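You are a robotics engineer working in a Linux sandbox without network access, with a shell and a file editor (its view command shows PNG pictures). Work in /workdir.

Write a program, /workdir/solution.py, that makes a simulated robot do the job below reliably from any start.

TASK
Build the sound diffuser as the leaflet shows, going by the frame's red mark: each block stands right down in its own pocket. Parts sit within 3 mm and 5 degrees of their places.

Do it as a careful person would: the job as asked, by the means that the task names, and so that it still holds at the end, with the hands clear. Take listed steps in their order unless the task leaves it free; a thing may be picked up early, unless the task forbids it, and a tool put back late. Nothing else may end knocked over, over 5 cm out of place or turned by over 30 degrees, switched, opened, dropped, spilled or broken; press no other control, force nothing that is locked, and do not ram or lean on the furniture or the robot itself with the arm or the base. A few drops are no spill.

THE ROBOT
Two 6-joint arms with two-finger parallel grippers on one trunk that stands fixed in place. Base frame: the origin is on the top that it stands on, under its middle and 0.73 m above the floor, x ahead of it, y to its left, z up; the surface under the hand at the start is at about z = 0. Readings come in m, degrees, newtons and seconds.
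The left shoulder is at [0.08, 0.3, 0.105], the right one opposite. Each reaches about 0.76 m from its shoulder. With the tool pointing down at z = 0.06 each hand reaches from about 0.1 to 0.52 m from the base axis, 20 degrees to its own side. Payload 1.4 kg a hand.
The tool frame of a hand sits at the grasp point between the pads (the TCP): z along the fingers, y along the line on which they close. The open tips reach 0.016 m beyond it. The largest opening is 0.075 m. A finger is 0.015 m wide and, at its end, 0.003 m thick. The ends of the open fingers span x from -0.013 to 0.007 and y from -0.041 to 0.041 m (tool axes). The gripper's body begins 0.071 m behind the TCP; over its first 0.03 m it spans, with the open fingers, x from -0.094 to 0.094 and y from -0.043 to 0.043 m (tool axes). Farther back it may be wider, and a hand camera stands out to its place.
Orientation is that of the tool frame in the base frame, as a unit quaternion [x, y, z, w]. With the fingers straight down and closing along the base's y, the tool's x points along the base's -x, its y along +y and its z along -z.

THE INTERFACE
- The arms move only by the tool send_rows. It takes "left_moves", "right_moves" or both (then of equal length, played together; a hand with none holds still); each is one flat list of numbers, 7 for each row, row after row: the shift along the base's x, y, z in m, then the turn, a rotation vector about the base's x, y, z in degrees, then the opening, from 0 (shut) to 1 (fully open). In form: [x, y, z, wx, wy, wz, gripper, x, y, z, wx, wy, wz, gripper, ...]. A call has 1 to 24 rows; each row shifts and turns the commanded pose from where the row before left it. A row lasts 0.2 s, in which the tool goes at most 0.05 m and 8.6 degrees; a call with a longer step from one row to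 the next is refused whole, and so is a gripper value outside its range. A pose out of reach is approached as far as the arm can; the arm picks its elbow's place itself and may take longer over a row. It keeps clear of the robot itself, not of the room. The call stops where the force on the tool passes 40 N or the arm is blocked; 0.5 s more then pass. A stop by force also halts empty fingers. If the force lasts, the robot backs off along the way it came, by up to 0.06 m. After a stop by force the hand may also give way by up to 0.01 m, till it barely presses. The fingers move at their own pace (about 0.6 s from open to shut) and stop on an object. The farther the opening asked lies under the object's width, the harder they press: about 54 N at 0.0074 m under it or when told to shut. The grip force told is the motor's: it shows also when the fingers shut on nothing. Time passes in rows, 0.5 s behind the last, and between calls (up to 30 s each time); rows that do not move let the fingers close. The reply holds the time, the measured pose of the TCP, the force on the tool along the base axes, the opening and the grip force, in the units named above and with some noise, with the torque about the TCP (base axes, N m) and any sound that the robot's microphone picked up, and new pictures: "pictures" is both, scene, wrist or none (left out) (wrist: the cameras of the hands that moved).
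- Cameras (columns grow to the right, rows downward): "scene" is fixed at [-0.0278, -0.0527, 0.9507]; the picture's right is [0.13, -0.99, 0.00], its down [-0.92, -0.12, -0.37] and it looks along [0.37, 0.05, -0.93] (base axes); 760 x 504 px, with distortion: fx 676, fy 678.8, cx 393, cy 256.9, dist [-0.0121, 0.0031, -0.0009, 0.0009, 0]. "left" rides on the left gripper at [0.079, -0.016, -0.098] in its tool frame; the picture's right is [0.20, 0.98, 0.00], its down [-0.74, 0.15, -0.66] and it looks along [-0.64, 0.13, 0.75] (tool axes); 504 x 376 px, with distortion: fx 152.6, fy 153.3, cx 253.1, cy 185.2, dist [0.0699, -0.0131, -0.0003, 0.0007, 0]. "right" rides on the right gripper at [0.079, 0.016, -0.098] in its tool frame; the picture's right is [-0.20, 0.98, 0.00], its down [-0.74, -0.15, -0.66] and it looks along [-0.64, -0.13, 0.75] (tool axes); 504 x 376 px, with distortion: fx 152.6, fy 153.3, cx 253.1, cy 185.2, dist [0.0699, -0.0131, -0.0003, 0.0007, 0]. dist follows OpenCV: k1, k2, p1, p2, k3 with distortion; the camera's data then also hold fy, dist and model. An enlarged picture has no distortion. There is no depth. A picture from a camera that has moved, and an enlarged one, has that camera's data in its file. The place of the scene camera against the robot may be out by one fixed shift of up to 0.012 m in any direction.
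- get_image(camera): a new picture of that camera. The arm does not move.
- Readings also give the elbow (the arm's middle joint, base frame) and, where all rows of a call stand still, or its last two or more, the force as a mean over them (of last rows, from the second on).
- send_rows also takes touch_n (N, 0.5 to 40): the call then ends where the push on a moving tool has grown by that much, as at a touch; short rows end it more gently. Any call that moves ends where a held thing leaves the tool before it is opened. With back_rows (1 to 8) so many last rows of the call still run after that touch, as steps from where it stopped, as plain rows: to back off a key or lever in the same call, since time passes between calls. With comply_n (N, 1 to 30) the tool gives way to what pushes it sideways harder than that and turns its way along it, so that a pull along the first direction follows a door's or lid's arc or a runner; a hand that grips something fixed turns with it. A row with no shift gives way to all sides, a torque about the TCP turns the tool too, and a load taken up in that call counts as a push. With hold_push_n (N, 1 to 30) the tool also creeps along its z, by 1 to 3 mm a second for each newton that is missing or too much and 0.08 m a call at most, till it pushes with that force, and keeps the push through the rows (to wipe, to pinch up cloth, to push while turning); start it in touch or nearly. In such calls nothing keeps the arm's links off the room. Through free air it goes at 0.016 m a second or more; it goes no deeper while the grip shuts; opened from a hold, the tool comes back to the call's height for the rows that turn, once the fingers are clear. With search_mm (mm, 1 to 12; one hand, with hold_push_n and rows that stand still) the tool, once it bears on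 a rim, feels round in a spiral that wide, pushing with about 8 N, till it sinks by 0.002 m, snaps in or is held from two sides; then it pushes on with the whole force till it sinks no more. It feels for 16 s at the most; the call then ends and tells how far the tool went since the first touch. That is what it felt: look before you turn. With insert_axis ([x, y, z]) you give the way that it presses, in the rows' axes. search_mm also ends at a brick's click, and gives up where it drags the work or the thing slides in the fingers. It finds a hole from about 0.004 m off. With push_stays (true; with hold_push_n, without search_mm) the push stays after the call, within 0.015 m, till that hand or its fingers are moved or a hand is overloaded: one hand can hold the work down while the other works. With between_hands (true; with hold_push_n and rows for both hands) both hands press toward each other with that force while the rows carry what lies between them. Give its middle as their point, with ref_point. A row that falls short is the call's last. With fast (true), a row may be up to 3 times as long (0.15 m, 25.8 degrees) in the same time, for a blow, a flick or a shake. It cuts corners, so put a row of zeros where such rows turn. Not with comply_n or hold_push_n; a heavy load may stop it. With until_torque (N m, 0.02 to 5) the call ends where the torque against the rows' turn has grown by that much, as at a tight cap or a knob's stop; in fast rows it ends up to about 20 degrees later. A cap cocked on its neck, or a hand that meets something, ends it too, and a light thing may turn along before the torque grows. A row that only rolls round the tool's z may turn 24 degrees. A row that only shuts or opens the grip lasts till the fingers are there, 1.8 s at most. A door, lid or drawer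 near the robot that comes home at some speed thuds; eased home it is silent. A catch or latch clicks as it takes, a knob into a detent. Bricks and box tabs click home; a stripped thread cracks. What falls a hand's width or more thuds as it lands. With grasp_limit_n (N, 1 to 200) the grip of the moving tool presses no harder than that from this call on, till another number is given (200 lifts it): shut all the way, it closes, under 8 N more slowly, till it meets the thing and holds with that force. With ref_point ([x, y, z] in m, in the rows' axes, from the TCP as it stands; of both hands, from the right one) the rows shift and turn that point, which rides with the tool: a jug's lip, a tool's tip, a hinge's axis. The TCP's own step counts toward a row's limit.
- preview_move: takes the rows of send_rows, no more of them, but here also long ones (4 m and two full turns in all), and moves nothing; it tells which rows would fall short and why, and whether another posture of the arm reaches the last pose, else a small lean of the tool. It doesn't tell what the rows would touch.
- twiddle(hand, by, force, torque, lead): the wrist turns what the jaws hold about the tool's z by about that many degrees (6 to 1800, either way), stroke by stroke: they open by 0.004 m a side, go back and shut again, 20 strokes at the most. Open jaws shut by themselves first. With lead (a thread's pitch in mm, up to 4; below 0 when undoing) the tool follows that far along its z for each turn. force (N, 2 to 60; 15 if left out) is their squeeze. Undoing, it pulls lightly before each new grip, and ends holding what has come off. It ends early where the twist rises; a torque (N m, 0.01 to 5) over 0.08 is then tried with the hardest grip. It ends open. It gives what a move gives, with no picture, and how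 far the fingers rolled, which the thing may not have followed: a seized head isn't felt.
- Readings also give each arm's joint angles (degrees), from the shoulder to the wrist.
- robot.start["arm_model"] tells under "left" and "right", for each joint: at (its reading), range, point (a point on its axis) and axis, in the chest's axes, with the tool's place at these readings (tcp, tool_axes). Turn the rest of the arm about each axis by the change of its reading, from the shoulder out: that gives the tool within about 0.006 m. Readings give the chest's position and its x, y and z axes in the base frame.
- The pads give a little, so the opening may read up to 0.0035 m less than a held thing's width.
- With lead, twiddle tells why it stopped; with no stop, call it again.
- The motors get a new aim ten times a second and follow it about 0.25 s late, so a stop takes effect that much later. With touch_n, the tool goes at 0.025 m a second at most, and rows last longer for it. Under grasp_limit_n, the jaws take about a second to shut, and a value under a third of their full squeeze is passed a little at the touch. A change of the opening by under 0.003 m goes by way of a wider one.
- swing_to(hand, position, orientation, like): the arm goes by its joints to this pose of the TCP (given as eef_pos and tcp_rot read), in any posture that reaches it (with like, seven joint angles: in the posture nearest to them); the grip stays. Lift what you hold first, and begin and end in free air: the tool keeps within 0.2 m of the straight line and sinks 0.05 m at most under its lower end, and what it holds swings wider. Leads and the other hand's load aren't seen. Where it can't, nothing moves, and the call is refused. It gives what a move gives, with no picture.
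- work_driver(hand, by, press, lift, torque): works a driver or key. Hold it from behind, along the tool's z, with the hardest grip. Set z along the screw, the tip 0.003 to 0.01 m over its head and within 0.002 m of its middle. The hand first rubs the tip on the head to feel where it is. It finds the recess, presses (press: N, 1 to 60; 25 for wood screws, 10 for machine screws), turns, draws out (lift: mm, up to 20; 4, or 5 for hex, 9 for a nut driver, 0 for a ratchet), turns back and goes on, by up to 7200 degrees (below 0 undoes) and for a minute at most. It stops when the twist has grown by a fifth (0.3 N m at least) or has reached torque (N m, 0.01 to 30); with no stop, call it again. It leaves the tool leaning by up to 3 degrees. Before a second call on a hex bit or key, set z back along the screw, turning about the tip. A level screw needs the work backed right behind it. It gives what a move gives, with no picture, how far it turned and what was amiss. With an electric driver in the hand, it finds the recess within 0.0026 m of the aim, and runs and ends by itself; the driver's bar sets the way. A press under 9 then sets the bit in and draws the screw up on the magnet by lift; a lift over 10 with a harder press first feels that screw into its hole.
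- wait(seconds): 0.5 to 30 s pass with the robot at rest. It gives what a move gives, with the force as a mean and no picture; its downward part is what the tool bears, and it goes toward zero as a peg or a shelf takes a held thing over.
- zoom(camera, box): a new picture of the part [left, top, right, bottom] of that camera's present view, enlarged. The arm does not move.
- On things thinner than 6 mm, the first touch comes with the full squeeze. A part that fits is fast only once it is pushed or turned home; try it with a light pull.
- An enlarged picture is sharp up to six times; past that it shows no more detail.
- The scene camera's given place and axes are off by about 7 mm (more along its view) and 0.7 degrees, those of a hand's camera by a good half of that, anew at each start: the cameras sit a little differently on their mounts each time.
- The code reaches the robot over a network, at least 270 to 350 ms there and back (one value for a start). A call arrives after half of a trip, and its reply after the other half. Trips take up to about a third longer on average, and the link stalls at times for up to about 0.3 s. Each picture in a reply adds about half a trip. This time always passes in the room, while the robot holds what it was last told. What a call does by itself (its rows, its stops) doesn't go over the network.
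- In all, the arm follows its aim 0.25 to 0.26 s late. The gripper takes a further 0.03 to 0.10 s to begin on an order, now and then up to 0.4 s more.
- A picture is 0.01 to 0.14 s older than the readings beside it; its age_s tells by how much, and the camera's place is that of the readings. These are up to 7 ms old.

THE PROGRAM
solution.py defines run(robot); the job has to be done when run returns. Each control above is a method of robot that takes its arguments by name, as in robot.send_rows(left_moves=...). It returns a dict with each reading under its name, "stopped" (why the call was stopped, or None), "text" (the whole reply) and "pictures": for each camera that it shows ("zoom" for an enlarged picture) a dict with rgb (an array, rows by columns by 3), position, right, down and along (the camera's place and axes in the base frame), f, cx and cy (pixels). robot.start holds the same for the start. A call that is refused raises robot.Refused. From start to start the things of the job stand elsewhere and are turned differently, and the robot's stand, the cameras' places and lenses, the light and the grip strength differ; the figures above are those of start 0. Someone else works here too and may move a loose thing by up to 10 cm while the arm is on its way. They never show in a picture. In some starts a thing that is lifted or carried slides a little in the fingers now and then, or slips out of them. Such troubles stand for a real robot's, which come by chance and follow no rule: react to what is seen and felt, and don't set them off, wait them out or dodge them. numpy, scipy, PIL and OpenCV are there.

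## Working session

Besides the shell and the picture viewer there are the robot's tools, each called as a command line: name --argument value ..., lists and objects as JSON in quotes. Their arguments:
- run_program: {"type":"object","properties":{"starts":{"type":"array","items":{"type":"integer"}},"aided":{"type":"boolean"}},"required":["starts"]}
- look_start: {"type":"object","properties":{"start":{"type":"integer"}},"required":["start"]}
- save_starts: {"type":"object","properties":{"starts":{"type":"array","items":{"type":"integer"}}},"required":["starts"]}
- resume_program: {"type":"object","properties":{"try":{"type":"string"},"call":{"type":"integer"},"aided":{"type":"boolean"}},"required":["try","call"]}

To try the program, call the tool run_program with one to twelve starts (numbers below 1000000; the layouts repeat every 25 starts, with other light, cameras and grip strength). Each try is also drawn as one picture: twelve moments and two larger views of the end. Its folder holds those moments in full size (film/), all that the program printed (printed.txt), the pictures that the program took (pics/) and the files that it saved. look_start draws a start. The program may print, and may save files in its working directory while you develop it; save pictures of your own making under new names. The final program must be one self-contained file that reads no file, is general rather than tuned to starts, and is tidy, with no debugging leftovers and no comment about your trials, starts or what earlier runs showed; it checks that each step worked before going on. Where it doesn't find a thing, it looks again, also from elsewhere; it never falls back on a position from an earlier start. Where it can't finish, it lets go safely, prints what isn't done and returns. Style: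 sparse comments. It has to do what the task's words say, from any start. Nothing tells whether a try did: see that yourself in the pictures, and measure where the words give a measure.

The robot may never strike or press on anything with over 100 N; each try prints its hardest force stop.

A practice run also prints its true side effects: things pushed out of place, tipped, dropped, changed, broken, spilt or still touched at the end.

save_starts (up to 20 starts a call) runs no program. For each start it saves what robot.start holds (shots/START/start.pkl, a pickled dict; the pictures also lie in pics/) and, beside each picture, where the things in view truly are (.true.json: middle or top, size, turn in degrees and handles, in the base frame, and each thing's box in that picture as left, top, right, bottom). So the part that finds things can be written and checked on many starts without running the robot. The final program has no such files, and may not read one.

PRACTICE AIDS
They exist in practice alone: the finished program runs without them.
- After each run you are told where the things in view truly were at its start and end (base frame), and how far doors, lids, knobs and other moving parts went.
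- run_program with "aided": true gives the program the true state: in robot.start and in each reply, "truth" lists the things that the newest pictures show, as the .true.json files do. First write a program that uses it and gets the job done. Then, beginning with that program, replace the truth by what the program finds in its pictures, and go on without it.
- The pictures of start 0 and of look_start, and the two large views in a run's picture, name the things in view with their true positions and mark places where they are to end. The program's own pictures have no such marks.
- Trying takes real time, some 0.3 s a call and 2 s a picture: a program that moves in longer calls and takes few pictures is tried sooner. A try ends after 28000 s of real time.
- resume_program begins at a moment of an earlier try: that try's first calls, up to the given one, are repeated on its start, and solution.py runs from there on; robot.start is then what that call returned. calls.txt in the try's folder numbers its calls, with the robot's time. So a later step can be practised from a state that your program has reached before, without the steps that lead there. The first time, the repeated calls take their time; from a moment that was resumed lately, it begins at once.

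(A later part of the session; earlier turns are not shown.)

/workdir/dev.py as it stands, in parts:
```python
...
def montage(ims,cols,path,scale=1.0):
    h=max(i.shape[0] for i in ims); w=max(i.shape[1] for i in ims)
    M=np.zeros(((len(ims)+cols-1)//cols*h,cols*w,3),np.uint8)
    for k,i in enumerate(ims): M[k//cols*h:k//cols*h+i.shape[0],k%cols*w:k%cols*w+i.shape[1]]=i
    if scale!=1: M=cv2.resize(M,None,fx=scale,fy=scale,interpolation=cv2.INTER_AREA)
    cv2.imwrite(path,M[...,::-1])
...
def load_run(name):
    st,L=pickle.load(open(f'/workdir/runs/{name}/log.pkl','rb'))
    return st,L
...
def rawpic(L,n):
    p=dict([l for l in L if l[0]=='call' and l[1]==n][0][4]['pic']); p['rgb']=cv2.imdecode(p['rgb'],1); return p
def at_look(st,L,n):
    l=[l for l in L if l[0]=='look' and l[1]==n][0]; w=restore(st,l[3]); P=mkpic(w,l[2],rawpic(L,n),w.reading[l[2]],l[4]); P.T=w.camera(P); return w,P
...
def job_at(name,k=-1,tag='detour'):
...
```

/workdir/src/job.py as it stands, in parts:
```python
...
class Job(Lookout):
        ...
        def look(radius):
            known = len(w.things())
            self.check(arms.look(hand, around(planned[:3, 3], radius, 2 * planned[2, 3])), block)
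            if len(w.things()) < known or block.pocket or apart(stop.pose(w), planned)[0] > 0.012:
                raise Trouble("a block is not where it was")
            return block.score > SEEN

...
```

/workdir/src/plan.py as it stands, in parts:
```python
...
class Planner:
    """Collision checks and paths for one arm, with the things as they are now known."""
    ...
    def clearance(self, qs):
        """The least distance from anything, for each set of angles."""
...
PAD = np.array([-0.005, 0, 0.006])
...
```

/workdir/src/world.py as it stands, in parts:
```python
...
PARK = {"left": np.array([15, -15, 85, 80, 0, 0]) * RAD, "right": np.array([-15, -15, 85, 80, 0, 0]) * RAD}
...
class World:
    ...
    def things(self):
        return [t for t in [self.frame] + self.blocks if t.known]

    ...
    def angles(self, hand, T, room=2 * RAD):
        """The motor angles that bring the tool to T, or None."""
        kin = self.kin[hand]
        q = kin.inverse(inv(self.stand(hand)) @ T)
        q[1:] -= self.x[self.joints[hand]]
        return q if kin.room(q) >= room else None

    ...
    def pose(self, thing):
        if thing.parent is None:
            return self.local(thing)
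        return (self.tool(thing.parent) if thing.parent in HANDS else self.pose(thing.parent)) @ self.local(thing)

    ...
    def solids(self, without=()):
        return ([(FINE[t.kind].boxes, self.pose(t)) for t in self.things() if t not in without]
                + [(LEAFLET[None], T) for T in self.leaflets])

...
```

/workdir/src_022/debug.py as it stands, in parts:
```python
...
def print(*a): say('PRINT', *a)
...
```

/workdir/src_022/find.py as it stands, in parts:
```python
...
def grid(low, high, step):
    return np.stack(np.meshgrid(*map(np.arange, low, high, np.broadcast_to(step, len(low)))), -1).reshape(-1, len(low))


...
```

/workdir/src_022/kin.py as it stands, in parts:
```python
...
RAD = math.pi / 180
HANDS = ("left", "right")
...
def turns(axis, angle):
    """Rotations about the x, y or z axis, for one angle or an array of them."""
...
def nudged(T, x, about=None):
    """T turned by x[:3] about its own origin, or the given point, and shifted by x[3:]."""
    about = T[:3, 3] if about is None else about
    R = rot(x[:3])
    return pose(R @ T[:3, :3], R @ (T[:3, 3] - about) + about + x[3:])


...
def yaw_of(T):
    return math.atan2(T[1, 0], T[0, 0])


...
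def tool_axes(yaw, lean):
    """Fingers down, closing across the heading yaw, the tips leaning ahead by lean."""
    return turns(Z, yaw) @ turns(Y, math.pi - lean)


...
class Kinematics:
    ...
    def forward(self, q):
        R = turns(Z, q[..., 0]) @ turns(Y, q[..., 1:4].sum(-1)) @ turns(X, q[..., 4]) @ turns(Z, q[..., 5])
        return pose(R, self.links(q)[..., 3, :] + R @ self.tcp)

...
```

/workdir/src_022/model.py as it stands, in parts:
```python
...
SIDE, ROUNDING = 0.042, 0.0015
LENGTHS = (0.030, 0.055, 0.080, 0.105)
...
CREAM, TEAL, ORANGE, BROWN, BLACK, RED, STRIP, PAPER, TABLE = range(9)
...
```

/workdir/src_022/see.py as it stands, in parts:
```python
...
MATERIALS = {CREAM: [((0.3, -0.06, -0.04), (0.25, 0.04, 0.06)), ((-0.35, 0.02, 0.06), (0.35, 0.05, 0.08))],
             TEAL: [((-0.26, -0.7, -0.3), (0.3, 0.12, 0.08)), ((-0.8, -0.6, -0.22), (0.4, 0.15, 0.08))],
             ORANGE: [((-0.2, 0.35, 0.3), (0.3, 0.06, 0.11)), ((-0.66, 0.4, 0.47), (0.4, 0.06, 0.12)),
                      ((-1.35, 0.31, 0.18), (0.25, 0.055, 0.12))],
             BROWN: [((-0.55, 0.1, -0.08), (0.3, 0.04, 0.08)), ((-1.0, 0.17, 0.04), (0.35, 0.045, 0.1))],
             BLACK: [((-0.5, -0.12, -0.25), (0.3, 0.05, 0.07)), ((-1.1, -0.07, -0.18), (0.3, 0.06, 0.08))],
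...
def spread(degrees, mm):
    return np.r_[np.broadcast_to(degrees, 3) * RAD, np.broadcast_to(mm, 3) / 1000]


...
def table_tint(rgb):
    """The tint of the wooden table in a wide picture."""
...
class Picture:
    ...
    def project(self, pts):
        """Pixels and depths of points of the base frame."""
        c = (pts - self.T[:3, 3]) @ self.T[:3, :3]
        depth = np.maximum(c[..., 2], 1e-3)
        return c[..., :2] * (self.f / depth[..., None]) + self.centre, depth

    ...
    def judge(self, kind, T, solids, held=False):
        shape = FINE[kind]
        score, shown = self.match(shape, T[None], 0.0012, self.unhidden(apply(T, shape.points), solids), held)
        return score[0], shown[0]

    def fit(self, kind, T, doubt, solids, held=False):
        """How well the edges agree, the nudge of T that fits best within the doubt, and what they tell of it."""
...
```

```bash
cd /workdir && cat src/see.py src/find.py
```

```text
# ---------------------------------------------------------------- pictures

TURNS = 8
# Log colours as brightness, red against green and green against blue; and weighted for finding edges.
TONES = np.array([[1 / 3, 1 / 3, 1 / 3], [1, -1, 0], [0, 1, -1]], np.float32)
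EDGE_MIX = np.array([[0.33, 0.45, 0.22], [1.2, -1.2, 0], [0, 0.7, -0.7]], np.float32)
# Each material's tones against the table's, lit and shaded, with their spread.
MATERIALS = {CREAM: [((0.3, -0.06, -0.04), (0.25, 0.04, 0.06)), ((-0.35, 0.02, 0.06), (0.35, 0.05, 0.08))],
             TEAL: [((-0.26, -0.7, -0.3), (0.3, 0.12, 0.08)), ((-0.8, -0.6, -0.22), (0.4, 0.15, 0.08))],
             ORANGE: [((-0.2, 0.35, 0.3), (0.3, 0.06, 0.11)), ((-0.66, 0.4, 0.47), (0.4, 0.06, 0.12)),
                      ((-1.35, 0.31, 0.18), (0.25, 0.055, 0.12))],
             BROWN: [((-0.55, 0.1, -0.08), (0.3, 0.04, 0.08)), ((-1.0, 0.17, 0.04), (0.35, 0.045, 0.1))],
             BLACK: [((-0.5, -0.12, -0.25), (0.3, 0.05, 0.07)), ((-1.1, -0.07, -0.18), (0.3, 0.06, 0.08))],
             RED: [((-0.23, 0.79, -0.22), (0.3, 0.15, 0.1))],
             PAPER: [((0.4, -0.13, -0.23), (0.25, 0.04, 0.05))],
             TABLE: [((-0.05, 0, 0), (0.3, 0.03, 0.05))]}


def spread(degrees, mm):
    return np.r_[np.broadcast_to(degrees, 3) * RAD, np.broadcast_to(mm, 3) / 1000]


FIT_FLOOR = np.diag(spread(0.08, 0.12) ** 2)


def camera_pose(pic):
    axes = np.c_[pic["right"], pic["down"], pic["along"]]
    return pose(Rotation.from_matrix(axes).as_matrix(), pic["position"])


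def log_colours(rgb):
    return np.log(cv2.GaussianBlur(np.asarray(rgb, np.float32), (0, 0), 0.9) + 12)


def table_tint(rgb):
    """The tint of the wooden table in a wide picture."""
    tones = log_colours(rgb).reshape(-1, 3) @ TONES[1:].T
    tint = np.array([0.22, 0.37])
    for width in (0.15, 0.08, 0.06):
        wood = (np.abs(tones - tint) < [0.8 * width, width]).all(1)
        if wood.any():
            tint = np.median(tones[wood], 0)
    return tint


def home_in(score, starts, step, tolerance, rounds=7):
    """A random search for the best nudges, ever narrower and stricter."""
    xs = starts
    for k in range(rounds):
        best = xs[np.argsort(-score(xs, tolerance * 0.7 ** k))[:8]]
        xs = np.r_[best, np.repeat(best, 16, 0) + RANDOM.normal(size=(16 * len(best), 6)) * step * 0.7 ** k]
    return best[0]


class Picture:
    """An undistorted picture; T is the camera's pose as far as it is known."""

    def __init__(self, pic, camera, tint, reading=None, tool=None, gap=None):
        self.camera, self.reading = camera, reading
        self.told = self.T = camera_pose(pic)
        self.f, self.centre = pic["f"], np.array([pic["cx"], pic["cy"]])
        rgb = np.asarray(pic["rgb"], np.uint8)
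        self.size = np.array(rgb.shape[1::-1])
        usable = np.ones(rgb.shape[:2], np.uint8)
        if pic.get("dist") is not None:
            lens = np.array([[self.f, 0, pic["cx"]], [0, pic.get("fy", self.f), pic["cy"]], [0, 0, 1]])
            ideal = lens.copy()
            ideal[1, 1] = self.f
            maps = cv2.initUndistortRectifyMap(lens, np.array(pic["dist"], float), None, ideal,
                                               rgb.shape[1::-1], cv2.CV_32FC1)
            rgb = cv2.remap(rgb, *maps, cv2.INTER_CUBIC, borderMode=cv2.BORDER_REPLICATE)
            usable = cv2.remap(usable, *maps, cv2.INTER_NEAREST)
        self.rgb = rgb
        self.inside = cv2.erode(usable, np.ones((5, 5), np.uint8), borderValue=0) > 0
        self.usable = self.inside if tool is None else self.inside & ~self.hand_mask(self.T @ tool, gap)
        self.linear = cv2.GaussianBlur((rgb.astype(np.float32) / 255) ** 2.2, (0, 0), 0.7)
        self.log = log_colours(rgb)
        self.colours = self.colour_maps(tint)
        self.edge_maps = {}

    def hand_mask(self, tool, gap):
        mask = np.zeros(self.size[::-1], np.uint8)
        parts = [finger_corners(gap, s)[k:k + 8] for s in (1, -1) for k in range(0, 4 * len(FINGER) - 4, 4)]
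        parts.append(CORNERS * [0.052, 0.064, 0.02] + [-0.046, 0, -0.085])
        parts.append(CORNERS * [0.03, 0.03, 0.03] + [-0.044, 0, -0.12])
        for part in parts:
            px = self.project(apply(tool, part))[0]
            cv2.fillConvexPoly(mask, cv2.convexHull(np.clip(px, -5e3, 5e3).astype(np.int32)), 1)
        return cv2.distanceTransform(1 - mask, cv2.DIST_L2, 3) < 0.02 * self.f

    def colour_maps(self, tint):
        """How much each pixel looks like each material, from 0 to 1, at half the size."""
        tones = self.log[::2, ::2] @ TONES.T - np.r_[0, tint].astype(np.float32)
        wood = (np.abs(tones[..., 1:]) < [0.035, 0.06]).all(2)
        tones[..., 0] -= np.median(tones[wood, 0]) if wood.mean() > 0.04 else np.percentile(tones[..., 0], 90) - 0.2
        maps = np.zeros((TABLE + 1,) + wood.shape, np.float32)
        for material, kinds in MATERIALS.items():
            off = np.min([(((tones - np.float32(mean)) / np.float32(sigma)) ** 2).sum(2) for mean, sigma in kinds], 0)
            maps[material] = 1 / (1 + (off / 7) ** 2)
        return maps

    def project(self, pts):
        """Pixels and depths of points of the base frame."""
        c = (pts - self.T[:3, 3]) @ self.T[:3, :3]
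        depth = np.maximum(c[..., 2], 1e-3)
        return c[..., :2] * (self.f / depth[..., None]) + self.centre, depth

    def cells(self, px):
        px = np.clip(px + 0.5, 0, self.size - 1).astype(np.int32)
        return px[..., 1], px[..., 0]

    def colour_at(self, pts, colour, held=False):
        """How much the points look like the colour, and whether they are in view."""
        rows, cols = self.cells(self.project(pts)[0])
        return self.colours[colour, rows // 2, cols // 2], (self.inside if held else self.usable)[rows, cols]

    def flow(self, px, depth, direction):
        """How a point's pixel moves when the point goes along the direction."""
        d = direction @ self.T[:3, :3]
        return (self.f * d[..., :2] - (px - self.centre) * d[..., 2:]) / depth[..., None]

    def edges(self, level):
        """Edge strength from 0 to 255 for each direction, widened by about 2 ** level pixels."""
        if level not in self.edge_maps:
            maps = self.edges(0) if level else self.sharp_edges()
            width = 2 ** level + 1 if level else 3
            maps = [cv2.dilate(m, np.ones((width, width), np.uint8)) for m in maps]
            self.edge_maps[level] = np.array([cv2.GaussianBlur(m, (0, 0), 0.3 * width) for m in maps] if level else maps)
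        return self.edge_maps[level]

    def sharp_edges(self):
        mix = cv2.transform(self.log, EDGE_MIX)
        gx, gy = cv2.Sobel(mix, -1, 1, 0) / 8, cv2.Sobel(mix, -1, 0, 1) / 8
        xx, yy, xy = (cv2.GaussianBlur(m.sum(2), (0, 0), 0.7) for m in (gx * gx, gy * gy, gx * gy))
        span = np.hypot(xx - yy, 2 * xy) + 1e-9
        size = np.sqrt(span)
        ridge = size / cv2.dilate(size, np.ones((3, 3), np.uint8))
        strength = np.clip((size - cv2.blur(size, (9, 9)) / 2) / 0.02 - 0.3, 0, 1) * ridge ** 2
        agree = [((yy - xx) * math.cos(a) - 2 * xy * math.sin(a)) / span for a in np.arange(TURNS) * 2 * math.pi / TURNS]
        return [(255 * strength * np.clip(3 * a - 1.6, 0, 1)).astype(np.uint8) for a in agree]

    def unhidden(self, pts, solids):
        clear = np.ones(len(pts), bool)
        for boxes, T in solids:
            clear[clear] = ~hidden_by(boxes, T, self.T[:3, 3], pts[clear])
        return clear

    def match(self, shape, poses, tolerance, clear=True, held=False):
        """For many poses at once: how well edges and colours bear each out, and how much of it shows."""
        R, p, n = poses[:, :3, :3].transpose(0, 2, 1), poses[:, None, :3, 3], len(shape.at)
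        clear = np.broadcast_to(clear, len(shape.points))
        eye = (self.T[:3, 3] - p) @ poses[:, :3, :3]
        front1, front2 = ((eye @ m.T)[:, 0] > (m * shape.at).sum(1) for m in (shape.n1, shape.n2))
        px, depth = self.project(shape.at @ R + p)
        cells = self.cells(px)
        tangent = self.flow(px, depth, shape.along @ R)
        turn = np.rint(np.arctan2(tangent[..., 1], tangent[..., 0]) * TURNS / math.pi).astype(int) % TURNS
        weight = ((front1 ^ front2) + 0.4 * (front1 & front2 & shape.crease)) * shape.share
        weight *= np.sqrt(np.abs(tangent).sum(2) * depth / self.f).clip(0, 1)
        seen = weight * (self.inside if held else self.usable)[cells] * clear[:n]
        scale = self.f * (seen / depth).sum() / (seen.sum() + 1e-9)
        level = int(np.clip(round(math.log2(tolerance * scale + 1e-9)), 0, 5))
        edge = (self.edges(level)[(turn,) + cells] * seen).sum(1) / 255 / (seen.sum(1) + 1e-9)
        like, in_view = self.colour_at(shape.face_at @ R + p, shape.face_colour, held)
        facing = (eye @ shape.face_normal.T)[:, 0] - (shape.face_normal * shape.face_at).sum(1)
        faces = np.clip(facing / np.linalg.norm(eye, axis=2), 0, 1) * in_view * clear[n:]
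        colour = (like * faces).sum(1) / (faces.sum(1) + 1e-3)
        return edge * colour, seen.sum(1) / (weight.sum(1) + 1e-9)

    def judge(self, kind, T, solids, held=False):
        shape = FINE[kind]
        score, shown = self.match(shape, T[None], 0.0012, self.unhidden(apply(T, shape.points), solids), held)
        return score[0], shown[0]

    def fit(self, kind, T, doubt, solids, held=False):
        """How well the edges agree, the nudge of T that fits best within the doubt, and what they tell of it."""
        shape, prior, starts = COARSE[kind], np.linalg.inv(doubt), [np.zeros(6)]
        sigma = np.sqrt(np.diag(doubt))
        loose = max(sigma[3:].max(), sigma[:3].max() * shape.radius)
        if loose * self.f / np.linalg.norm(T[:3, 3] - self.T[:3, 3]) > 1.2:
            clear = self.unhidden(apply(T, shape.points), solids)

            def score(xs, tolerance):
                good, shown = self.match(shape, nudge_all(T, xs), tolerance, clear, held)
                return good * np.minimum(1, 0.5 + 2 * shown) - 0.003 * (xs @ prior * xs).sum(1)

            for _ in range(3 if held else 1):
                xs = RANDOM.multivariate_normal(starts[0], 1.7 * doubt, int(np.clip(loose * 1e5, 200, 3000)))
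                starts.append(home_in(score, xs, np.minimum(0.6 * sigma, spread(2.5, 7)), min(loose, 0.01)))
        return max((self.settle(kind, T, x, prior, solids, held) for x in starts), key=lambda fit: fit[0])

    def settle(self, kind, T, x, prior, solids, held):
        for reach in (8, 6) * held + (4, 3, 2, 1.5, 1.5):
            S = nudged(T, x)
            rows, offset, found, due, line = self.measure(kind, S, solids + [(FINE[kind].boxes, S)], reach, held)
            due = due / np.maximum(1, np.bincount(line, due * found)[line] / 3)
            w = found * due / (1 + (offset / (0.4 * reach)) ** 2) ** 1.5 / 0.4 ** 2
            H = rows.T * w @ rows
            H, g = np.split(np.linalg.solve(np.eye(6) + H @ FIT_FLOOR, np.c_[H, rows.T @ (w * offset)]), [6], 1)
            pull = g[:, 0] + H @ x
            x = np.linalg.solve(prior + H, pull)
        due = due / np.maximum(1, np.bincount(line, due)[line] / 3)
        agreement = (found * due) @ np.exp(-offset ** 2) / (due.sum() + 1)
        return agreement - 0.003 * x @ prior @ x, x, H, pull

    def measure(self, kind, T, solids, reach, held):
        """Finds the shape's edges near where they are expected: how they move with a nudge, and how far off they are."""
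        shape = FINE[kind]
        eye = apply(inv(T), self.T[:3, 3]) - shape.at
        eye /= np.linalg.norm(eye, axis=1)[:, None]
        f1, f2 = (eye * shape.n1).sum(1), (eye * shape.n2).sum(1)
        outline = (f1 * f2 < 0) & (np.maximum(f1, f2) > 0.03)
        crease = (np.minimum(f1, f2) > 0.12) & shape.crease
        # A rounded edge shows where the line of sight grazes it; a crease shows at its middle.
        a, b = (np.where(outline, np.abs(f), 1)[:, None] for f in (f2, f1))
        inset = shape.n1 + shape.n2 - (a * shape.n1 + b * shape.n2) / (np.hypot(a, b) + 1e-9)
        pts = apply(T, shape.at - ROUNDING * shape.crease[:, None] * inset)
        px, depth = self.project(pts)
        i = np.flatnonzero((outline | crease) & (self.inside if held else self.usable)[self.cells(px)] & (depth > 0.02))
        i = i[self.unhidden(apply(T, shape.at[i]), solids)]
        if len(i) < 4:
            return np.zeros((0, 6)), *np.zeros((3, 0)), np.zeros(0, int)
        pts, px, depth = pts[i], px[i], depth[i]
        tangent = self.flow(px, depth, shape.along[i] @ T[:3, :3].T)
        length = np.linalg.norm(tangent, axis=1)
        tangent /= length[:, None] + 1e-9
        normal = tangent[:, ::-1] * [1, -1]
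        outward = self.flow(px, depth, (shape.n1[i] + shape.n2[i]) @ T[:3, :3].T)
        normal *= np.where((outward * normal).sum(1) < 0, -1, 1)[:, None]

        steps = np.arange(-2 * math.ceil(reach) - 14, 2 * math.ceil(reach) + 15) / 2
        line = px[:, None] + normal[:, None] * steps[:, None]

        def profile(image):
            return sum(cv2.remap(image, (line + k * tangent[:, None]).astype(np.float32), None, cv2.INTER_LINEAR,
                                 borderMode=cv2.BORDER_REPLICATE) for k in (-1.5, 0, 1.5)) / 3

        logs, linear = profile(self.log), profile(self.linear)
        change = (logs[:, 2:] - logs[:, :-2]) @ EDGE_MIX.T
        size = np.linalg.norm(change, axis=2)
        colour = shape.colour[i]
        size[(colour == STRIP)[:, None] & (change[..., 0] > 0)] = 0
        size[(colour == BLACK)[:, None] & (change[..., 0] < 0)] = 0
        peak = np.zeros_like(size)
        peak[:, 1:-1] = size[:, 1:-1] * (size[:, 1:-1] >= np.maximum(size[:, :-2], size[:, 2:]))
        peak[:, np.abs(steps[1:-1]) > reach + 0.5] = 0
        merit = peak / (peak + 0.08) * np.exp(-0.5 * (steps[1:-1] / (0.7 * reach)) ** 2)
        k = np.clip(merit.argmax(1), 4, size.shape[1] - 5)
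        rows = np.arange(len(i))[:, None]
        strength = peak[rows[:, 0], k]

        # The edge lies where the light, not its logarithm, changes fastest.
        near = k[:, None] + np.arange(-4, 5)
        slope = (linear[:, 2:] - linear[:, :-2])[rows, near]
        scale = linear[rows, near + 1].mean(1, keepdims=True) + 0.004
        slope = (slope * slope[:, 4:5] / scale ** 2).sum(2)
        j = slope[:, 1:-1].argmax(1)[:, None] + 1
        before, top, after = slope[rows, j + [-1, 0, 1]].T
        offset = steps[1:-1][near[rows, j][:, 0]] + 0.25 * np.clip(
            (before - after) / np.minimum(before - 2 * top + after, -1e-12), -1, 1)

        width = ROUNDING * self.f / depth
        mass = size ** 2 * (np.abs(steps[1:-1] - offset[:, None]) < (1.5 + width)[:, None]) + 1e-12
        offset = np.where(outline[i], offset, mass @ steps[1:-1] / mass.sum(1))

        due = np.where(outline[i], 1, 0.6 / (1 + (width / 1.5) ** 2))
        due *= np.minimum(1, length * 0.004 / 3) * np.where(self.usable[self.cells(px)] | (kind == FINGERS), 1, 0.25)
        pull = np.c_[normal * self.f, -(normal * (px - self.centre)).sum(1)] / depth[:, None] @ self.T[:3, :3].T
        found = np.clip(strength / 0.04 - 0.4, 0, 1)
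        return np.c_[np.cross(pts - T[:3, 3], pull), pull], offset, found, due, shape.line[i]


# ---------------------------------------------------------------- finding things

UPRIGHT, LYING = np.eye(3), turns(Y, math.pi / 2)


def grid(low, high, step):
    return np.stack(np.meshgrid(*map(np.arange, low, high, np.broadcast_to(step, len(low)))), -1).reshape(-1, len(low))


def turned_at(places, axes):
    """Poses with each of the axes at each of the places."""
    return pose(np.tile(axes, (len(places), 1, 1)), np.repeat(places, len(axes), 0))


def match_many(pic, kind, poses, tolerance):
    parts = [pic.match(COARSE[kind], poses[k:k + 1500], tolerance) for k in range(0, len(poses), 1500)]
    return np.concatenate(parts, 1) if parts else np.zeros((2, 0))


def peaks(poses, score, least, count, spacing):
    """The best poses, no two of them close together."""
    found = []
    while len(found) < count and len(score) and score.max() > least:
        found.append(poses[score.argmax()])
        score = score * (np.linalg.norm(poses[:, :3, 3] - found[-1][:3, 3], axis=1) > spacing)
    return found


def frame_guesses(pic, least=0.2):
    """Poses of the frame that put its mark on something red and fit the picture."""
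    places = grid([0.0, -0.8, RIM], [0.6, 0.8, RIM + 1e-3], 0.004)
    like, in_view = pic.colour_at(places, RED)
    places = places[(like > 0.5) & in_view]
    places = places[RANDOM.permutation(len(places))[:250]]
    poses = turned_at(places, turns(Z, np.arange(0, 360, 5) * RAD)) @ pose(None, [(INNER + OUTER) / 2, 0, -RIM])
    score, shown = match_many(pic, FRAME, poses, 0.008)
    return peaks(poses, score * np.minimum(1, shown / 0.6), least, 4, 0.03)


def support(pictures, kind, T, solids):
    """A function that tells for nudges of T how well all the pictures together bear them out."""
    shape, views = COARSE[kind], []
    for pic in pictures:
        if pic.match(shape, T[None], 0.005)[1][0] > 0.05:
            views.append((pic, pic.unhidden(apply(T, shape.points), solids)))

    def score(xs, tolerance):
        poses = nudge_all(T, xs)
        total, weight = np.zeros(len(xs)), np.full(len(xs), 0.3)
        for pic, clear in views:
            good, shown = pic.match(shape, poses, max(tolerance, 0.002), clear)
            w = shown ** 2 * (0.3 + good)
            total, weight = total + w * good, weight + w
        return total / weight

    return score


def refine(pictures, kind, T, solids, step, tolerance):
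    score = support(pictures, kind, T, solids)
    T = nudged(T, home_in(score, np.r_[np.zeros((1, 6)), RANDOM.normal(size=(60, 6)) * step], step, tolerance, 5))
    return support(pictures, kind, T, solids)(np.zeros((1, 6)), 0.002)[0], T


def find_leaflets(pictures, middle):
    """Sheets that lean back behind the frame: paper inside their lower and side edges, none outside."""
    lower, sides = grid([-0.19], [0.2], 0.038)[:, 0], grid([0.02], [0.2], 0.035)[:, 0]
    points = []
    for sign, d in ((1, 0.004), (1, 0.012), (1, 0.03), (-1, -0.004), (-1, -0.012), (-1, -0.03)):
        points += [(min(d, 0) * 0.9, y, max(d, d / 2), sign) for y in lower]
        points += [(0, side * (0.21 - d), z, sign) for z in sides for side in (1, -1)]
    points = np.array(points)

    def score(poses):
        pts, total = points[:, :3] @ poses[:, :3, :3].transpose(0, 2, 1) + poses[:, None, :3, 3], 0
        for pic in pictures:
            paper, in_view = pic.colour_at(pts, PAPER)
            table = pic.colour_at(pts, TABLE)[0]
            total += (in_view * np.where(points[:, 3] > 0, paper - 2 * table, table / 2 - paper)).mean(1)
        return total

    places = grid([middle[0] + 0.05, middle[1] - 0.8, 0], [0.7, middle[1] + 0.8, 1e-3], [0.008, 0.016, 1])
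    poses = turned_at(places, turns(Y, np.array([LEAFLET_LEAN])))
    step, found = spread([0, 0, 1.5], [5, 10, 0]), []
    for T in peaks(poses, score(poses), 0.03, 4, 0.42):
        T = nudged(T, home_in(lambda xs, _: score(nudge_all(T, xs)), np.zeros((8, 6)), step, 0))
        found.append((score(T[None])[0], T))
    return found


def block_guesses(pic, kind, places, axes, solids):
    """The likeliest poses of a block in one picture, from these middles and turns."""
    around = np.r_[[[0, 0, 0]], 0.009 * AXES, -0.009 * AXES]
    like, in_view = pic.colour_at(places[:, None] + around, kind)
    places = places[in_view[:, 0] & ((like * in_view).sum(1) > 0.55 * in_view.sum(1))]
    places = places[pic.unhidden(places, solids)]
    poses = turned_at(places, axes)
    score, shown = match_many(pic, kind, poses, 0.004)
    return peaks(poses, score * np.minimum(1, shown / 0.6), 0.35, 5, 0.02)


def table_fits(pictures, kind, lying, y, solids):
    """Scores and poses of blocks that stand, or lie, on the table round y."""
    z = SIDE / 2 if lying else LENGTHS[kind] / 2
    axes = turns(Z, np.arange(0, 180 if lying else 90, 15) * RAD) @ (LYING if lying else UPRIGHT)
    places, guesses = grid([-0.05, y - 0.48, z], [0.7, y + 0.48, z + 1e-3], 0.005), []
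    for pic in pictures:
        for T in block_guesses(pic, kind, places, axes, solids):
            if all(apart(T, S)[0] > 0.008 for S in guesses):
                guesses.append(T)
    return [refine(pictures, kind, T, solids, spread([0, 0, 6], [3, 3, 0]), 0.004) for T in guesses]


def pocket_fits(pictures, kind, frame, solids):
    """Scores and poses of blocks that stand in any of the pockets."""
    poses = frame @ pose(None, grid([-1.5 * PITCH] * 2 + [FLOOR + LENGTHS[kind] / 2], [2 * PITCH] * 3, [PITCH, PITCH, 1]))
    return [refine(pictures, kind, T, solids, spread([0, 0, 1], [1, 1, 0]), 0.003) for T in poses
            if support(pictures, kind, T, solids)(np.zeros((1, 6)), 0.004)[0] > 0.4]


def loose_fits(pictures, kind, near, solids):
    """Scores and poses of blocks that have come to rest in any way, where the pictures agree on their colour."""
    places = grid([near[0] - 0.22, near[1] - 0.22, 0.015], [near[0] + 0.22, near[1] + 0.22, 0.16], 0.007)
    places = places[sum(np.prod(pic.colour_at(places, kind), 0) for pic in pictures) > 0.8]
    for boxes, T in solids:
        places = places[box_distance(places, T, boxes[0]) > 0.008]
    votes = np.zeros(len(places))
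    for pic in pictures:
        like, in_view = pic.colour_at(places, kind)
        votes += (in_view & pic.unhidden(places, solids)) * np.minimum(like - 0.45, 0.25)
    places, votes = places[votes > 0.25], votes[votes > 0.25]
    tree = KDTree(places)
    mass = np.array([votes[i].sum() for i in tree.query_ball_point(places, 0.02)])
    fits = []
    for T in peaks(pose(None, places), mass, 5, 4, 0.03):
        xs = np.c_[Rotation.random(3000, RANDOM).as_rotvec(), RANDOM.normal(size=(3000, 3)) * 0.006]
        score = support(pictures, kind, T, [])
        for S in nudge_all(T, xs[np.argsort(-score(xs, 0.008))[:6]]):
            S = refine(pictures, kind, S, solids, spread(8, 5), 0.007)[1]
            fits.append(refine(pictures, kind, S, solids, spread(3, 2), 0.003))
    return fits
```

```bash
cd /workdir && cat > t73.py <<'E'
exec(open('dev.py').read())
st,L=load_run('023_start124'); ims=[]
T=pose(turns(Z,(-52+90)*RAD),[.167,-.086,.015])
for l in [l for l in L if l[0]=='look'][:60]:
    w,P=at_look(st,L,l[1]); sol=w.solids()
    s,sh=P.judge(CREAM,T,sol)
    if sh>.5:
        a,n,_,_=P.fit(CREAM,T,np.diag(spread([.1,.1,3],[5,5,1])**2),sol); s2,_=P.judge(CREAM,nudged(T,n),sol)
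        u=P.project(T[:3,3][None])[0][0].astype(int); r=60
        im=np.pad(P.rgb,((r,r),(r,r),(0,0)))[u[1]:u[1]+2*r,u[0]:u[0]+2*r]
        if im.shape[:2]!=(2*r,2*r): continue
        im=cv2.resize(im,(200,200)); cv2.putText(im,f'{l[1]}{l[2][0]} {a:.2f} {s2:.2f}',(2,14),0,.5,(255,0,0),1); ims.append(im)
print(len(ims)); montage(ims[:18],6,'m.png')
E
python3 t73.py
```

```text
18
```

View /workdir/m.png

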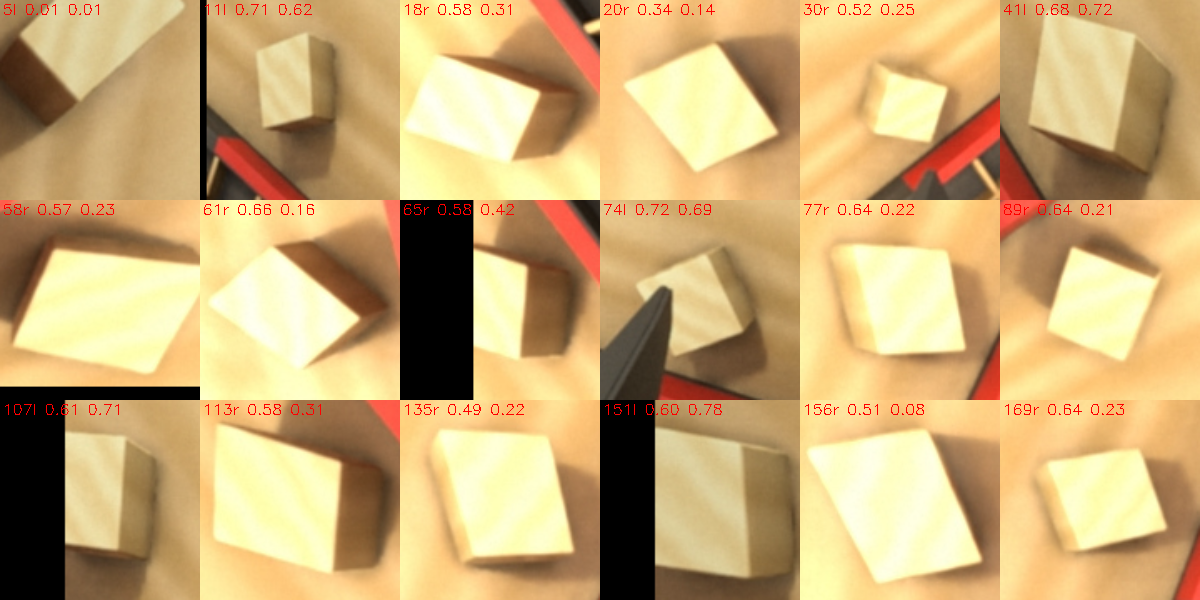

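```bash
cd /workdir && cat > t74.py <<'E'
exec(open('dev.py').read())
import os
rows=[]
for d in sorted(glob.glob('runs/01[3-9]_start*')+glob.glob('runs/02*_start*')):
    if not os.path.exists(d+'/log.pkl'): continue
    st,L=load_run(d[5:])
    for h in HANDS:
        ls=[l for l in L if l[0]=='look' and l[2]==h][:6]
        if not ls: continue
        ims=np.concatenate([rawpic(L,l[1])['rgb'][::4,::4].reshape(-1,3) for l in ls])
        rows.append(((ims[:,0]>=250).mean(),(ims[:,1]>=250).mean(),np.median(ims[:,1]),d[5:],h,table_tint(st['pictures'][h]['rgb'])))
rows.sort(key=lambda r:-r[0]); print(len(rows))
for r in rows[:14]: print('%.3f %.3f %.0f'%r[:3],*r[3:])
rows.sort(key=lambda r:r[2])
for r in rows[:6]: print('%.3f %.3f %.0f'%r[:3],*r[3:])
E
python3 t74.py; du -sh runs; df -h /workdir | tail -1
```

```text
137
0.370 0.101 161 023_start124 right [0.227 0.394]
0.192 0.056 132 023_start147 left [0.284 0.435]
0.052 0.000 118 021_start79 right [0.248 0.387]
0.048 0.000 136 021_start80 right [0.237 0.411]
0.028 0.001 110 021_start98 right [0.245 0.372]
0.024 0.000 118 023_start147 right [0.256 0.391]
0.021 0.001 110 020_start87 right [0.221 0.404]
0.021 0.000 131 021_start92 right [0.212 0.387]
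0.018 0.000 128 015_start0 right [0.251 0.377]
0.014 0.000 126 019_start51 right [0.215 0.402]
0.014 0.002 116 021_start88 left [0.241 0.403]
0.013 0.000 98 023_start139 left [0.239 0.393]
0.008 0.000 119 021_start80 left [0.261 0.423]
0.007 0.000 126 021_start88 right [0.262 0.41 ]
0.000 0.000 51 019_start56 left [0.208 0.413]
0.000 0.000 75 014_start12 right [0.222 0.385]
0.000 0.000 78 014_start5 left [0.263 0.386]
0.000 0.000 79 022_start114 left [0.309 0.41 ]
0.000 0.000 80 022_start112 right [0.256 0.384]
0.000 0.000 80 023_start134 right [0.207 0.38 ]
6.0G	runs
/dev/vda        252G  7.6G   74G  10% /
```

```bash
cd /workdir && cat > t75.py <<'E'
exec(open('dev.py').read())
for name,h in (('023_start124','right'),('023_start147','left'),('021_start79','right'),('019_start56','left')):
    st,L=load_run(name); S={k:[] for k in range(5)}
    ls=[l for l in L if l[0]=='look' and l[2]==h]
    for l in ls[3::max(1,len(ls)//25)]:
        w,P=at_look(st,L,l[1])
        for t in w.things():
            if t.parent in HANDS: continue
            sol=w.solids([t]); T=w.pose(t)
            if P.judge(t.kind,T,sol)[1]>.6:
                RANDOM=np.random.default_rng(0)
                a,n,_,_=P.fit(t.kind,T,np.diag(spread([.3,.3,1],[2,2,1])**2),sol); S[t.kind].append(P.judge(t.kind,nudged(T,n),sol)[0])
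    print(name,h,{k:(len(v),np.percentile(v,[10,50]).round(2).tolist()) for k,v in S.items() if v})
E
python3 t75.py; python3 - <<'E'
s=open('/workdir/src/see.py').read()
old=s[s.index("        maps = np.zeros((TABLE + 1,)"):s.index("    def project(self")]
new='''        # Where red or green is clipped, a bright material's tones may be this much higher than they look.
        clipped = (self.rgb[::2, ::2, [0, 0, 1]] > 248) * np.float32([0, 0.16, 0.22])

        def off(mean, sigma):
            d = tones - np.float32(mean)
            d = np.maximum(d, np.minimum(d + clipped, 0)) if mean[0] > -0.3 else d
            return ((d / np.float32(sigma)) ** 2).sum(2)

        maps = np.zeros((TABLE + 1,) + wood.shape, np.float32)
        for material, kinds in MATERIALS.items():
            maps[material] = 1 / (1 + (np.min([off(*kind) for kind in kinds], 0) / 7) ** 2)
        return maps

'''
open('/workdir/src/see.py','w').write(s.replace(old,new))
E
echo; python3 t75.py; python3 t73.py
```

```text
023_start124 right {0: (5, [0.49, 0.74]), 1: (13, [0.77, 0.89]), 2: (14, [0.5, 0.8]), 3: (9, [0.8, 0.92]), 4: (4, [0.86, 0.92])}
023_start147 left {0: (10, [0.22, 0.68]), 1: (10, [0.85, 0.91]), 2: (13, [0.67, 0.9]), 3: (6, [0.86, 0.9])}
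021_start79 right {0: (14, [0.84, 0.89]), 1: (13, [0.81, 0.91]), 2: (13, [0.88, 0.94]), 3: (8, [0.86, 0.91])}
019_start56 left {0: (9, [0.86, 0.91]), 1: (6, [0.84, 0.9]), 2: (5, [0.89, 0.91]), 3: (3, [0.82, 0.9]), 4: (1, [0.84, 0.84])}

023_start124 right {0: (5, [0.77, 0.83]), 1: (13, [0.77, 0.89]), 2: (14, [0.81, 0.9]), 3: (9, [0.8, 0.92]), 4: (4, [0.9, 0.94])}
023_start147 left {0: (10, [0.55, 0.89]), 1: (10, [0.85, 0.91]), 2: (13, [0.88, 0.92]), 3: (6, [0.86, 0.9])}
021_start79 right {0: (14, [0.84, 0.89]), 1: (13, [0.81, 0.91]), 2: (13, [0.88, 0.94]), 3: (8, [0.86, 0.91])}
019_start56 left {0: (9, [0.86, 0.91]), 1: (6, [0.84, 0.9]), 2: (5, [0.89, 0.91]), 3: (3, [0.82, 0.9]), 4: (1, [0.84, 0.84])}
18
```

View /workdir/m.png

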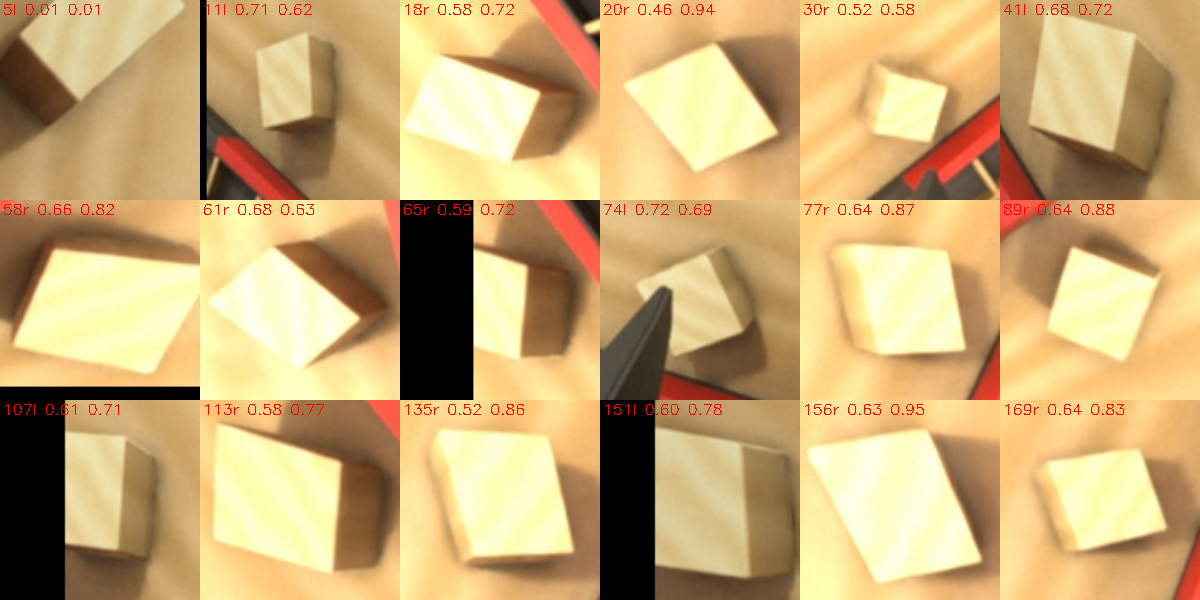

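```bash
cd /workdir && for d in runs/02[0-3]_start* runs/019_start*; do s=${d##*start}; l=$(grep -A1 "^PICK" $d/log.txt | grep -B1 "^SLIDE" | grep PICK | head -1 | cut -c1-100); [ -n "$l" ] && echo "${d#runs/} L$((s%25)) press=$(grep -c "25 {'hold_push" $d/log.txt) $l"; done | sort -k2,2V; cat > t76.py <<'E'
exec(open('dev.py').read())
def pinches(T,kind):
    yaw,tilt,lean=grid([0,-24,-56],[360,25,57],[10,8,8]).T*RAD
    R=turns(Z,yaw)@turns(X,tilt)@tool_axes(0,lean)
    at=np.c_[np.tile(T[:2,3],(len(R),1)),LENGTHS[kind]-.005-.026*np.abs(tilt)]
    return pose(R,at-R@PAD),yaw,tilt,lean
for name in sys.argv[1:]:
    j,w,st,L=job_at(name,0); b=[b for b in w.blocks if b.known and not b.pocket and b.kind==0][0]; T=w.pose(b); h='left'
    for hh in HANDS: w.reading[hh]=w.kin[hh].forward(PARK[hh])
    loose=[o for o in w.blocks if not o.pocket]
    print(name,(T[:3,3]*1000).round(),round(yaw_of(T)/RAD)%90,[ (S[:2,3]*1000).round() for S in w.leaflets])
    tools,yaw,tilt,lean=pinches(T,0)
    for gap in (.075,.068,.062,.055):
        qs=[w.angles(h,t,4*RAD) for t in tools]; ok=np.array([q is not None for q in qs])
        ext=SIDE*np.abs(tools[:,:3,1]@T[:3,:2]).sum(1); ok&=ext+.011<gap
        i=np.flatnonzero(ok)
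        if not len(i): print('   ',gap,'none'); continue
        room=Planner(w,h,gap,None,loose).clearance([qs[k] for k in i]); k=i[room.argmax()]
        print('   ',gap,len(i),(room>.008).sum(),'best %.4f'%room.max(),np.round([yaw[k]/RAD,tilt[k]/RAD,lean[k]/RAD]),(qs[k]/RAD).round())
E
python3 t76.py 023_start136 022_start111 023_start171 022_start121 023_start147 022_start122 023_start128 023_start139 022_start114 021_start82
```

```text
019_start50 L0 press=3 PICK left b4 [160.0, 286.0, 28.0] lean 16 q [-22.0, -30.0, 139.0, 74.0, -17.0, -33.0] cost 0.2 cpu 3
020_start75 L0 press=1 PICK left b5 [161.0, 287.0, 28.0] lean -19 q [19.0, -5.0, 136.0, 75.0, 0.0, -47.0] cost 0.6 cpu 36
022_start100 L0 press=0 PICK left b5 [164.0, 287.0, 28.0] lean -19 q [18.0, -5.0, 135.0, 75.0, 0.0, -47.0] cost 0.6 cpu 55
019_start51 L1 press=1 PICK right b1 [208.0, -38.0, 26.0] lean 14 q [67.0, 7.0, 111.0, 52.0, 9.0, -26.0] cost 1.3 cpu 96
019_start52 L2 press=4 PICK left b5 [140.0, 282.0, 28.0] lean 6 q [-24.0, -34.0, 140.0, 74.0, -16.0, -36.0] cost 0.2 cpu 39
020_start77 L2 press=0 PICK left b4 [141.0, 281.0, 28.0] lean 0 q [-20.0, -28.0, 142.0, 68.0, -11.0, -30.0] cost 0.4 cpu 32
022_start102 L2 press=1 PICK left b4 [141.0, 285.0, 28.0] lean 0 q [-18.0, -28.0, 143.0, 68.0, -11.0, -29.0] cost 0.4 cpu 46
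019_start53 L3 press=2 PICK left b1 [555.0, 279.0, 15.0] lean 34 q [-3.0, 26.0, 99.0, 21.0, 11.0, 72.0] cost 1.6 cpu 32
022_start106 L6 press=1 PICK left b2 [366.0, 189.0, 15.0] lean 7 q [-30.0, 16.0, 107.0, 61.0, -5.0, 86.0] cost 0.0 cpu 46
021_start82 L7 press=1 PICK left b0 [513.0, 305.0, 15.0] lean 48 q [-3.0, 14.0, 119.0, -3.0, -13.0, -14.0] cost 1.9 cpu 49
020_start59 L9 press=1 PICK left b2 [464.0, 295.0, 15.0] lean 7 q [-1.0, 30.0, 83.0, 57.0, 3.0, 15.0] cost 0.0 cpu 25
022_start109 L9 press=1 PICK left b3 [462.0, 293.0, 15.0] lean 6 q [-2.0, 30.0, 84.0, 57.0, 5.0, 30.0] cost 0.0 cpu 47
019_start61 L11 press=3 PICK left b0 [567.0, 196.0, 15.0] lean 49 q [-20.0, 36.0, 85.0, 23.0, -35.0, -39.0] cost 1.1 cpu 29
022_start111 L11 press=1 PICK left b0 [571.0, 192.0, 15.0] lean 49 q [-21.0, 36.0, 85.0, 23.0, -35.0, -40.0] cost 1.5 cpu 43
023_start136 L11 press=5 PICK left b0 [569.0, 192.0, 15.0] lean 47 q [-23.0, 41.0, 75.0, 41.0, -44.0, -59.0] cost 1.8 cpu 33
019_start62 L12 press=2 PICK right b4 [152.0, -294.0, 28.0] lean -6 q [10.0, -31.0, 139.0, 75.0, 14.0, 44.0] cost 0.2 cpu 40
020_start87 L12 press=1 PICK left b1 [59.0, -79.0, 15.0] lean -24 q [-75.0, 20.0, 105.0, 46.0, 24.0, -76.0] cost 0.3 cpu 28
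022_start112 L12 press=0 PICK right b5 [150.0, -294.0, 27.0] lean -19 q [-27.0, -8.0, 137.0, 74.0, -3.0, 54.0] cost 0.6 cpu 4
019_start64 L14 press=1 PICK left b1 [547.0, 247.0, 15.0] lean 5 q [-11.0, 26.0, 101.0, 23.0, -3.0, 94.0] cost 0.6 cpu 42
022_start114 L14 press=1 PICK left b0 [545.0, 250.0, 15.0] lean 4 q [-11.0, 26.0, 101.0, 23.0, -3.0, 94.0] cost 0.6 cpu 46
023_start139 L14 press=1 PICK left b2 [545.0, 247.0, 15.0] lean 16 q [-13.0, 33.0, 83.0, 48.0, -5.0, 93.0] cost 0.2 cpu 39
019_start69 L19 press=4 PICK left b4 [154.0, 304.0, 28.0] lean 1 q [-6.0, -31.0, 140.0, 74.0, -17.0, -36.0] cost 0.2 cpu 37
020_start94 L19 press=0 PICK left b4 [153.0, 304.0, 28.0] lean -28 q [-37.0, -2.0, 137.0, 75.0, -8.0, 47.0] cost 1.2 cpu 32
022_start121 L21 press=1 PICK left b1 [528.0, 197.0, 14.0] lean 26 q [-16.0, 37.0, 76.0, 45.0, -8.0, 13.0] cost 0.9 cpu 57
023_start146 L21 press=1 PICK left b0 [527.0, 196.0, 15.0] lean 28 q [-13.0, 19.0, 109.0, 20.0, 14.0, 74.0] cost 1.0 cpu 45
023_start171 L21 press=1 PICK left b1 [527.0, 197.0, 15.0] lean 34 q [-13.0, 21.0, 104.0, 19.0, 7.0, 29.0] cost 1.0 cpu 47
019_start72 L22 press=1 PICK left b1 [579.0, 240.0, 15.0] lean 49 q [-13.0, 34.0, 88.0, 19.0, -30.0, -32.0] cost 1.9 cpu 30
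023_start147 L22 press=1 PICK left b2 [579.0, 241.0, 15.0] lean 22 q [-8.0, 28.0, 96.0, 22.0, 9.0, 69.0] cost 1.7 cpu 48
023_start172 L22 press=1 PICK left b0 [579.0, 241.0, 15.0] lean 33 q [-14.0, 27.0, 103.0, 17.0, -11.0, 103.0] cost 1.3 cpu 38
023_start136 [569. 192.  15.] 22 [array([519., -69.]), array([455., 453.])]
    0.075 935 0 best -0.0043 [300.   8.  16.] [-14.  51.  55.  57.   7.  46.]
    0.068 775 0 best -0.0043 [300.   8.  16.] [-14.  51.  55.  57.   7.  46.]
    0.062 372 0 best -0.0043 [300.   8.  16.] [-14.  51.  55.  57.   7.  46.]
    0.055 122 0 best -0.0045 [20.  0. 48.] [-20.  33.  95.  11. -28. -30.]
022_start111 [571. 192.  15.] 21 [array([521., -67.]), array([456., 453.])]
    0.075 935 0 best -0.0026 [300.   8.  16.] [-14.  51.  55.  57.   6.  46.]
    0.068 812 0 best -0.0034 [300.   8.  16.] [-14.  51.  55.  57.   6.  46.]
    0.062 350 0 best -0.0049 [300.   8.  16.] [-14.  51.  55.  57.   6.  46.]
    0.055 122 0 best -0.0039 [20.  0. 48.] [-20.  32.  96.  11. -28. -30.]
023_start171 [527. 197.  15.] 5 [array([526., -69.]), array([467., 448.])]
    0.075 1187 0 best 0.0047 [240.   8. -16.] [-22.  38.  81.  52. -14.  93.]
    0.068 954 0 best 0.0061 [250.   8.  -8.] [-20.  41.  74.  59.  -8.  85.]
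    0.062 474 0 best 0.0050 [270.   8.   8.] [-15.  42.  70.  60.   6.  70.]
    0.055 146 0 best -0.0003 [270.  16.   0.] [-18.  37.  81.  48.  -5.  67.]
022_start121 [528. 197.  14.] 6 [array([526., -70.]), array([466., 451.])]
    0.075 1187 0 best 0.0071 [40.  0. 48.] [-23.  32.  94.  29. -41. -58.]
    0.068 955 0 best 0.0063 [260.   8.   0.] [-17.  43.  69.  62.  -1.  78.]
    0.062 476 0 best 0.0052 [270.   8.   8.] [-14.  42.  69.  60.   6.  70.]
    0.055 109 0 best -0.0003 [280.  16.   0.] [-19.  40.  76.  51.  -7.  57.]
023_start147 [580. 241.  15.] 33 [array([517., -27.]), array([461., 498.])]
    0.075 925 0 best -0.0052 [300.   8.  16.] [-7. 51. 54. 60.  9. 52.]
    0.068 770 0 best -0.0048 [300.   8.  16.] [-7. 51. 54. 60.  9. 52.]
    0.062 359 0 best -0.0041 [300.  16.  16.] [-8. 43. 70. 45.  4. 52.]
    0.055 89 0 best -0.0031 [300.  16.  16.] [-8. 43. 70. 45.  4. 52.]
022_start122 [580. 241.  15.] 34 [array([518., -27.]), array([465., 500.])]
    0.075 923 0 best -0.0050 [290.   8.  16.] [-6. 52. 53. 62. 12. 63.]
    0.068 767 0 best -0.0049 [300.  16.  16.] [-8. 44. 70. 45.  4. 52.]
    0.062 357 0 best -0.0041 [300.  16.  16.] [-8. 44. 70. 45.  4. 52.]
    0.055 66 0 best -0.0031 [300.  16.  16.] [-8. 44. 70. 45.  4. 52.]
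023_start128 [557. 283.  15.] 3 [array([516.,  25.]), array([461., 550.])]
    0.075 1098 0 best -0.0031 [310.   8.  16.] [-3. 44. 68. 52.  6. 45.]
    0.068 929 0 best -0.0015 [ 0.  0. 40.] [ -2.  27. 101.  12.  -2.  -4.]
    0.062 500 0 best 0.0015 [ 0.  0. 48.] [ -3.  23. 112.  -3.  -2.  -4.]
    0.055 168 0 best 0.0050 [ 0.  0. 48.] [ -3.  23. 112.  -3.  -2.  -4.]
023_start139 [545. 247.  15.] 81 [array([523., -19.]), array([461., 497.])]
    0.075 1168 0 best -0.0022 [40. -8. 48.] [-14.  27. 105.  11. -32. -45.]
    0.068 1013 0 best -0.0015 [70. -8. 32.] [-12.  40.  75.  53. -29. -80.]
    0.062 502 0 best -0.0005 [70. -8. 32.] [-12.  40.  75.  53. -29. -80.]
    0.055 185 0 best -0.0003 [260.  16.   0.] [-10.  36.  83.  45.   2.  90.]
022_start114 [546. 266.  15.] 80 [array([524., -15.]), array([464., 503.])]
    0.075 1173 0 best -0.0015 [80. -8. 40.] [-14.  45.  68.  62. -38. -94.]
    0.068 1037 0 best -0.0015 [80. -8. 40.] [-14.  45.  68.  62. -38. -94.]
    0.062 500 0 best -0.0007 [70. -8. 40.] [-13.  39.  79.  49. -37. -81.]
    0.055 144 0 best -0.0003 [260.  16.   0.] [-8. 35. 84. 45.  2. 92.]
021_start82 [513. 304.  15.] 2 [array([512.,  44.]), array([457., 553.])]
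    0.075 1388 0 best 0.0037 [240.   8. -16.] [ -9.  27.  98.  39. -11. 110.]
    0.068 1188 0 best 0.0048 [250.   8.  -8.] [ -7.  31.  90.  47.  -5. 101.]
    0.062 642 0 best 0.0065 [260.   8.   0.] [-4. 34. 84. 52.  1. 94.]
    0.055 215 0 best 0.0057 [270.   8.   8.] [-2. 34. 82. 53.  8. 87.]
```

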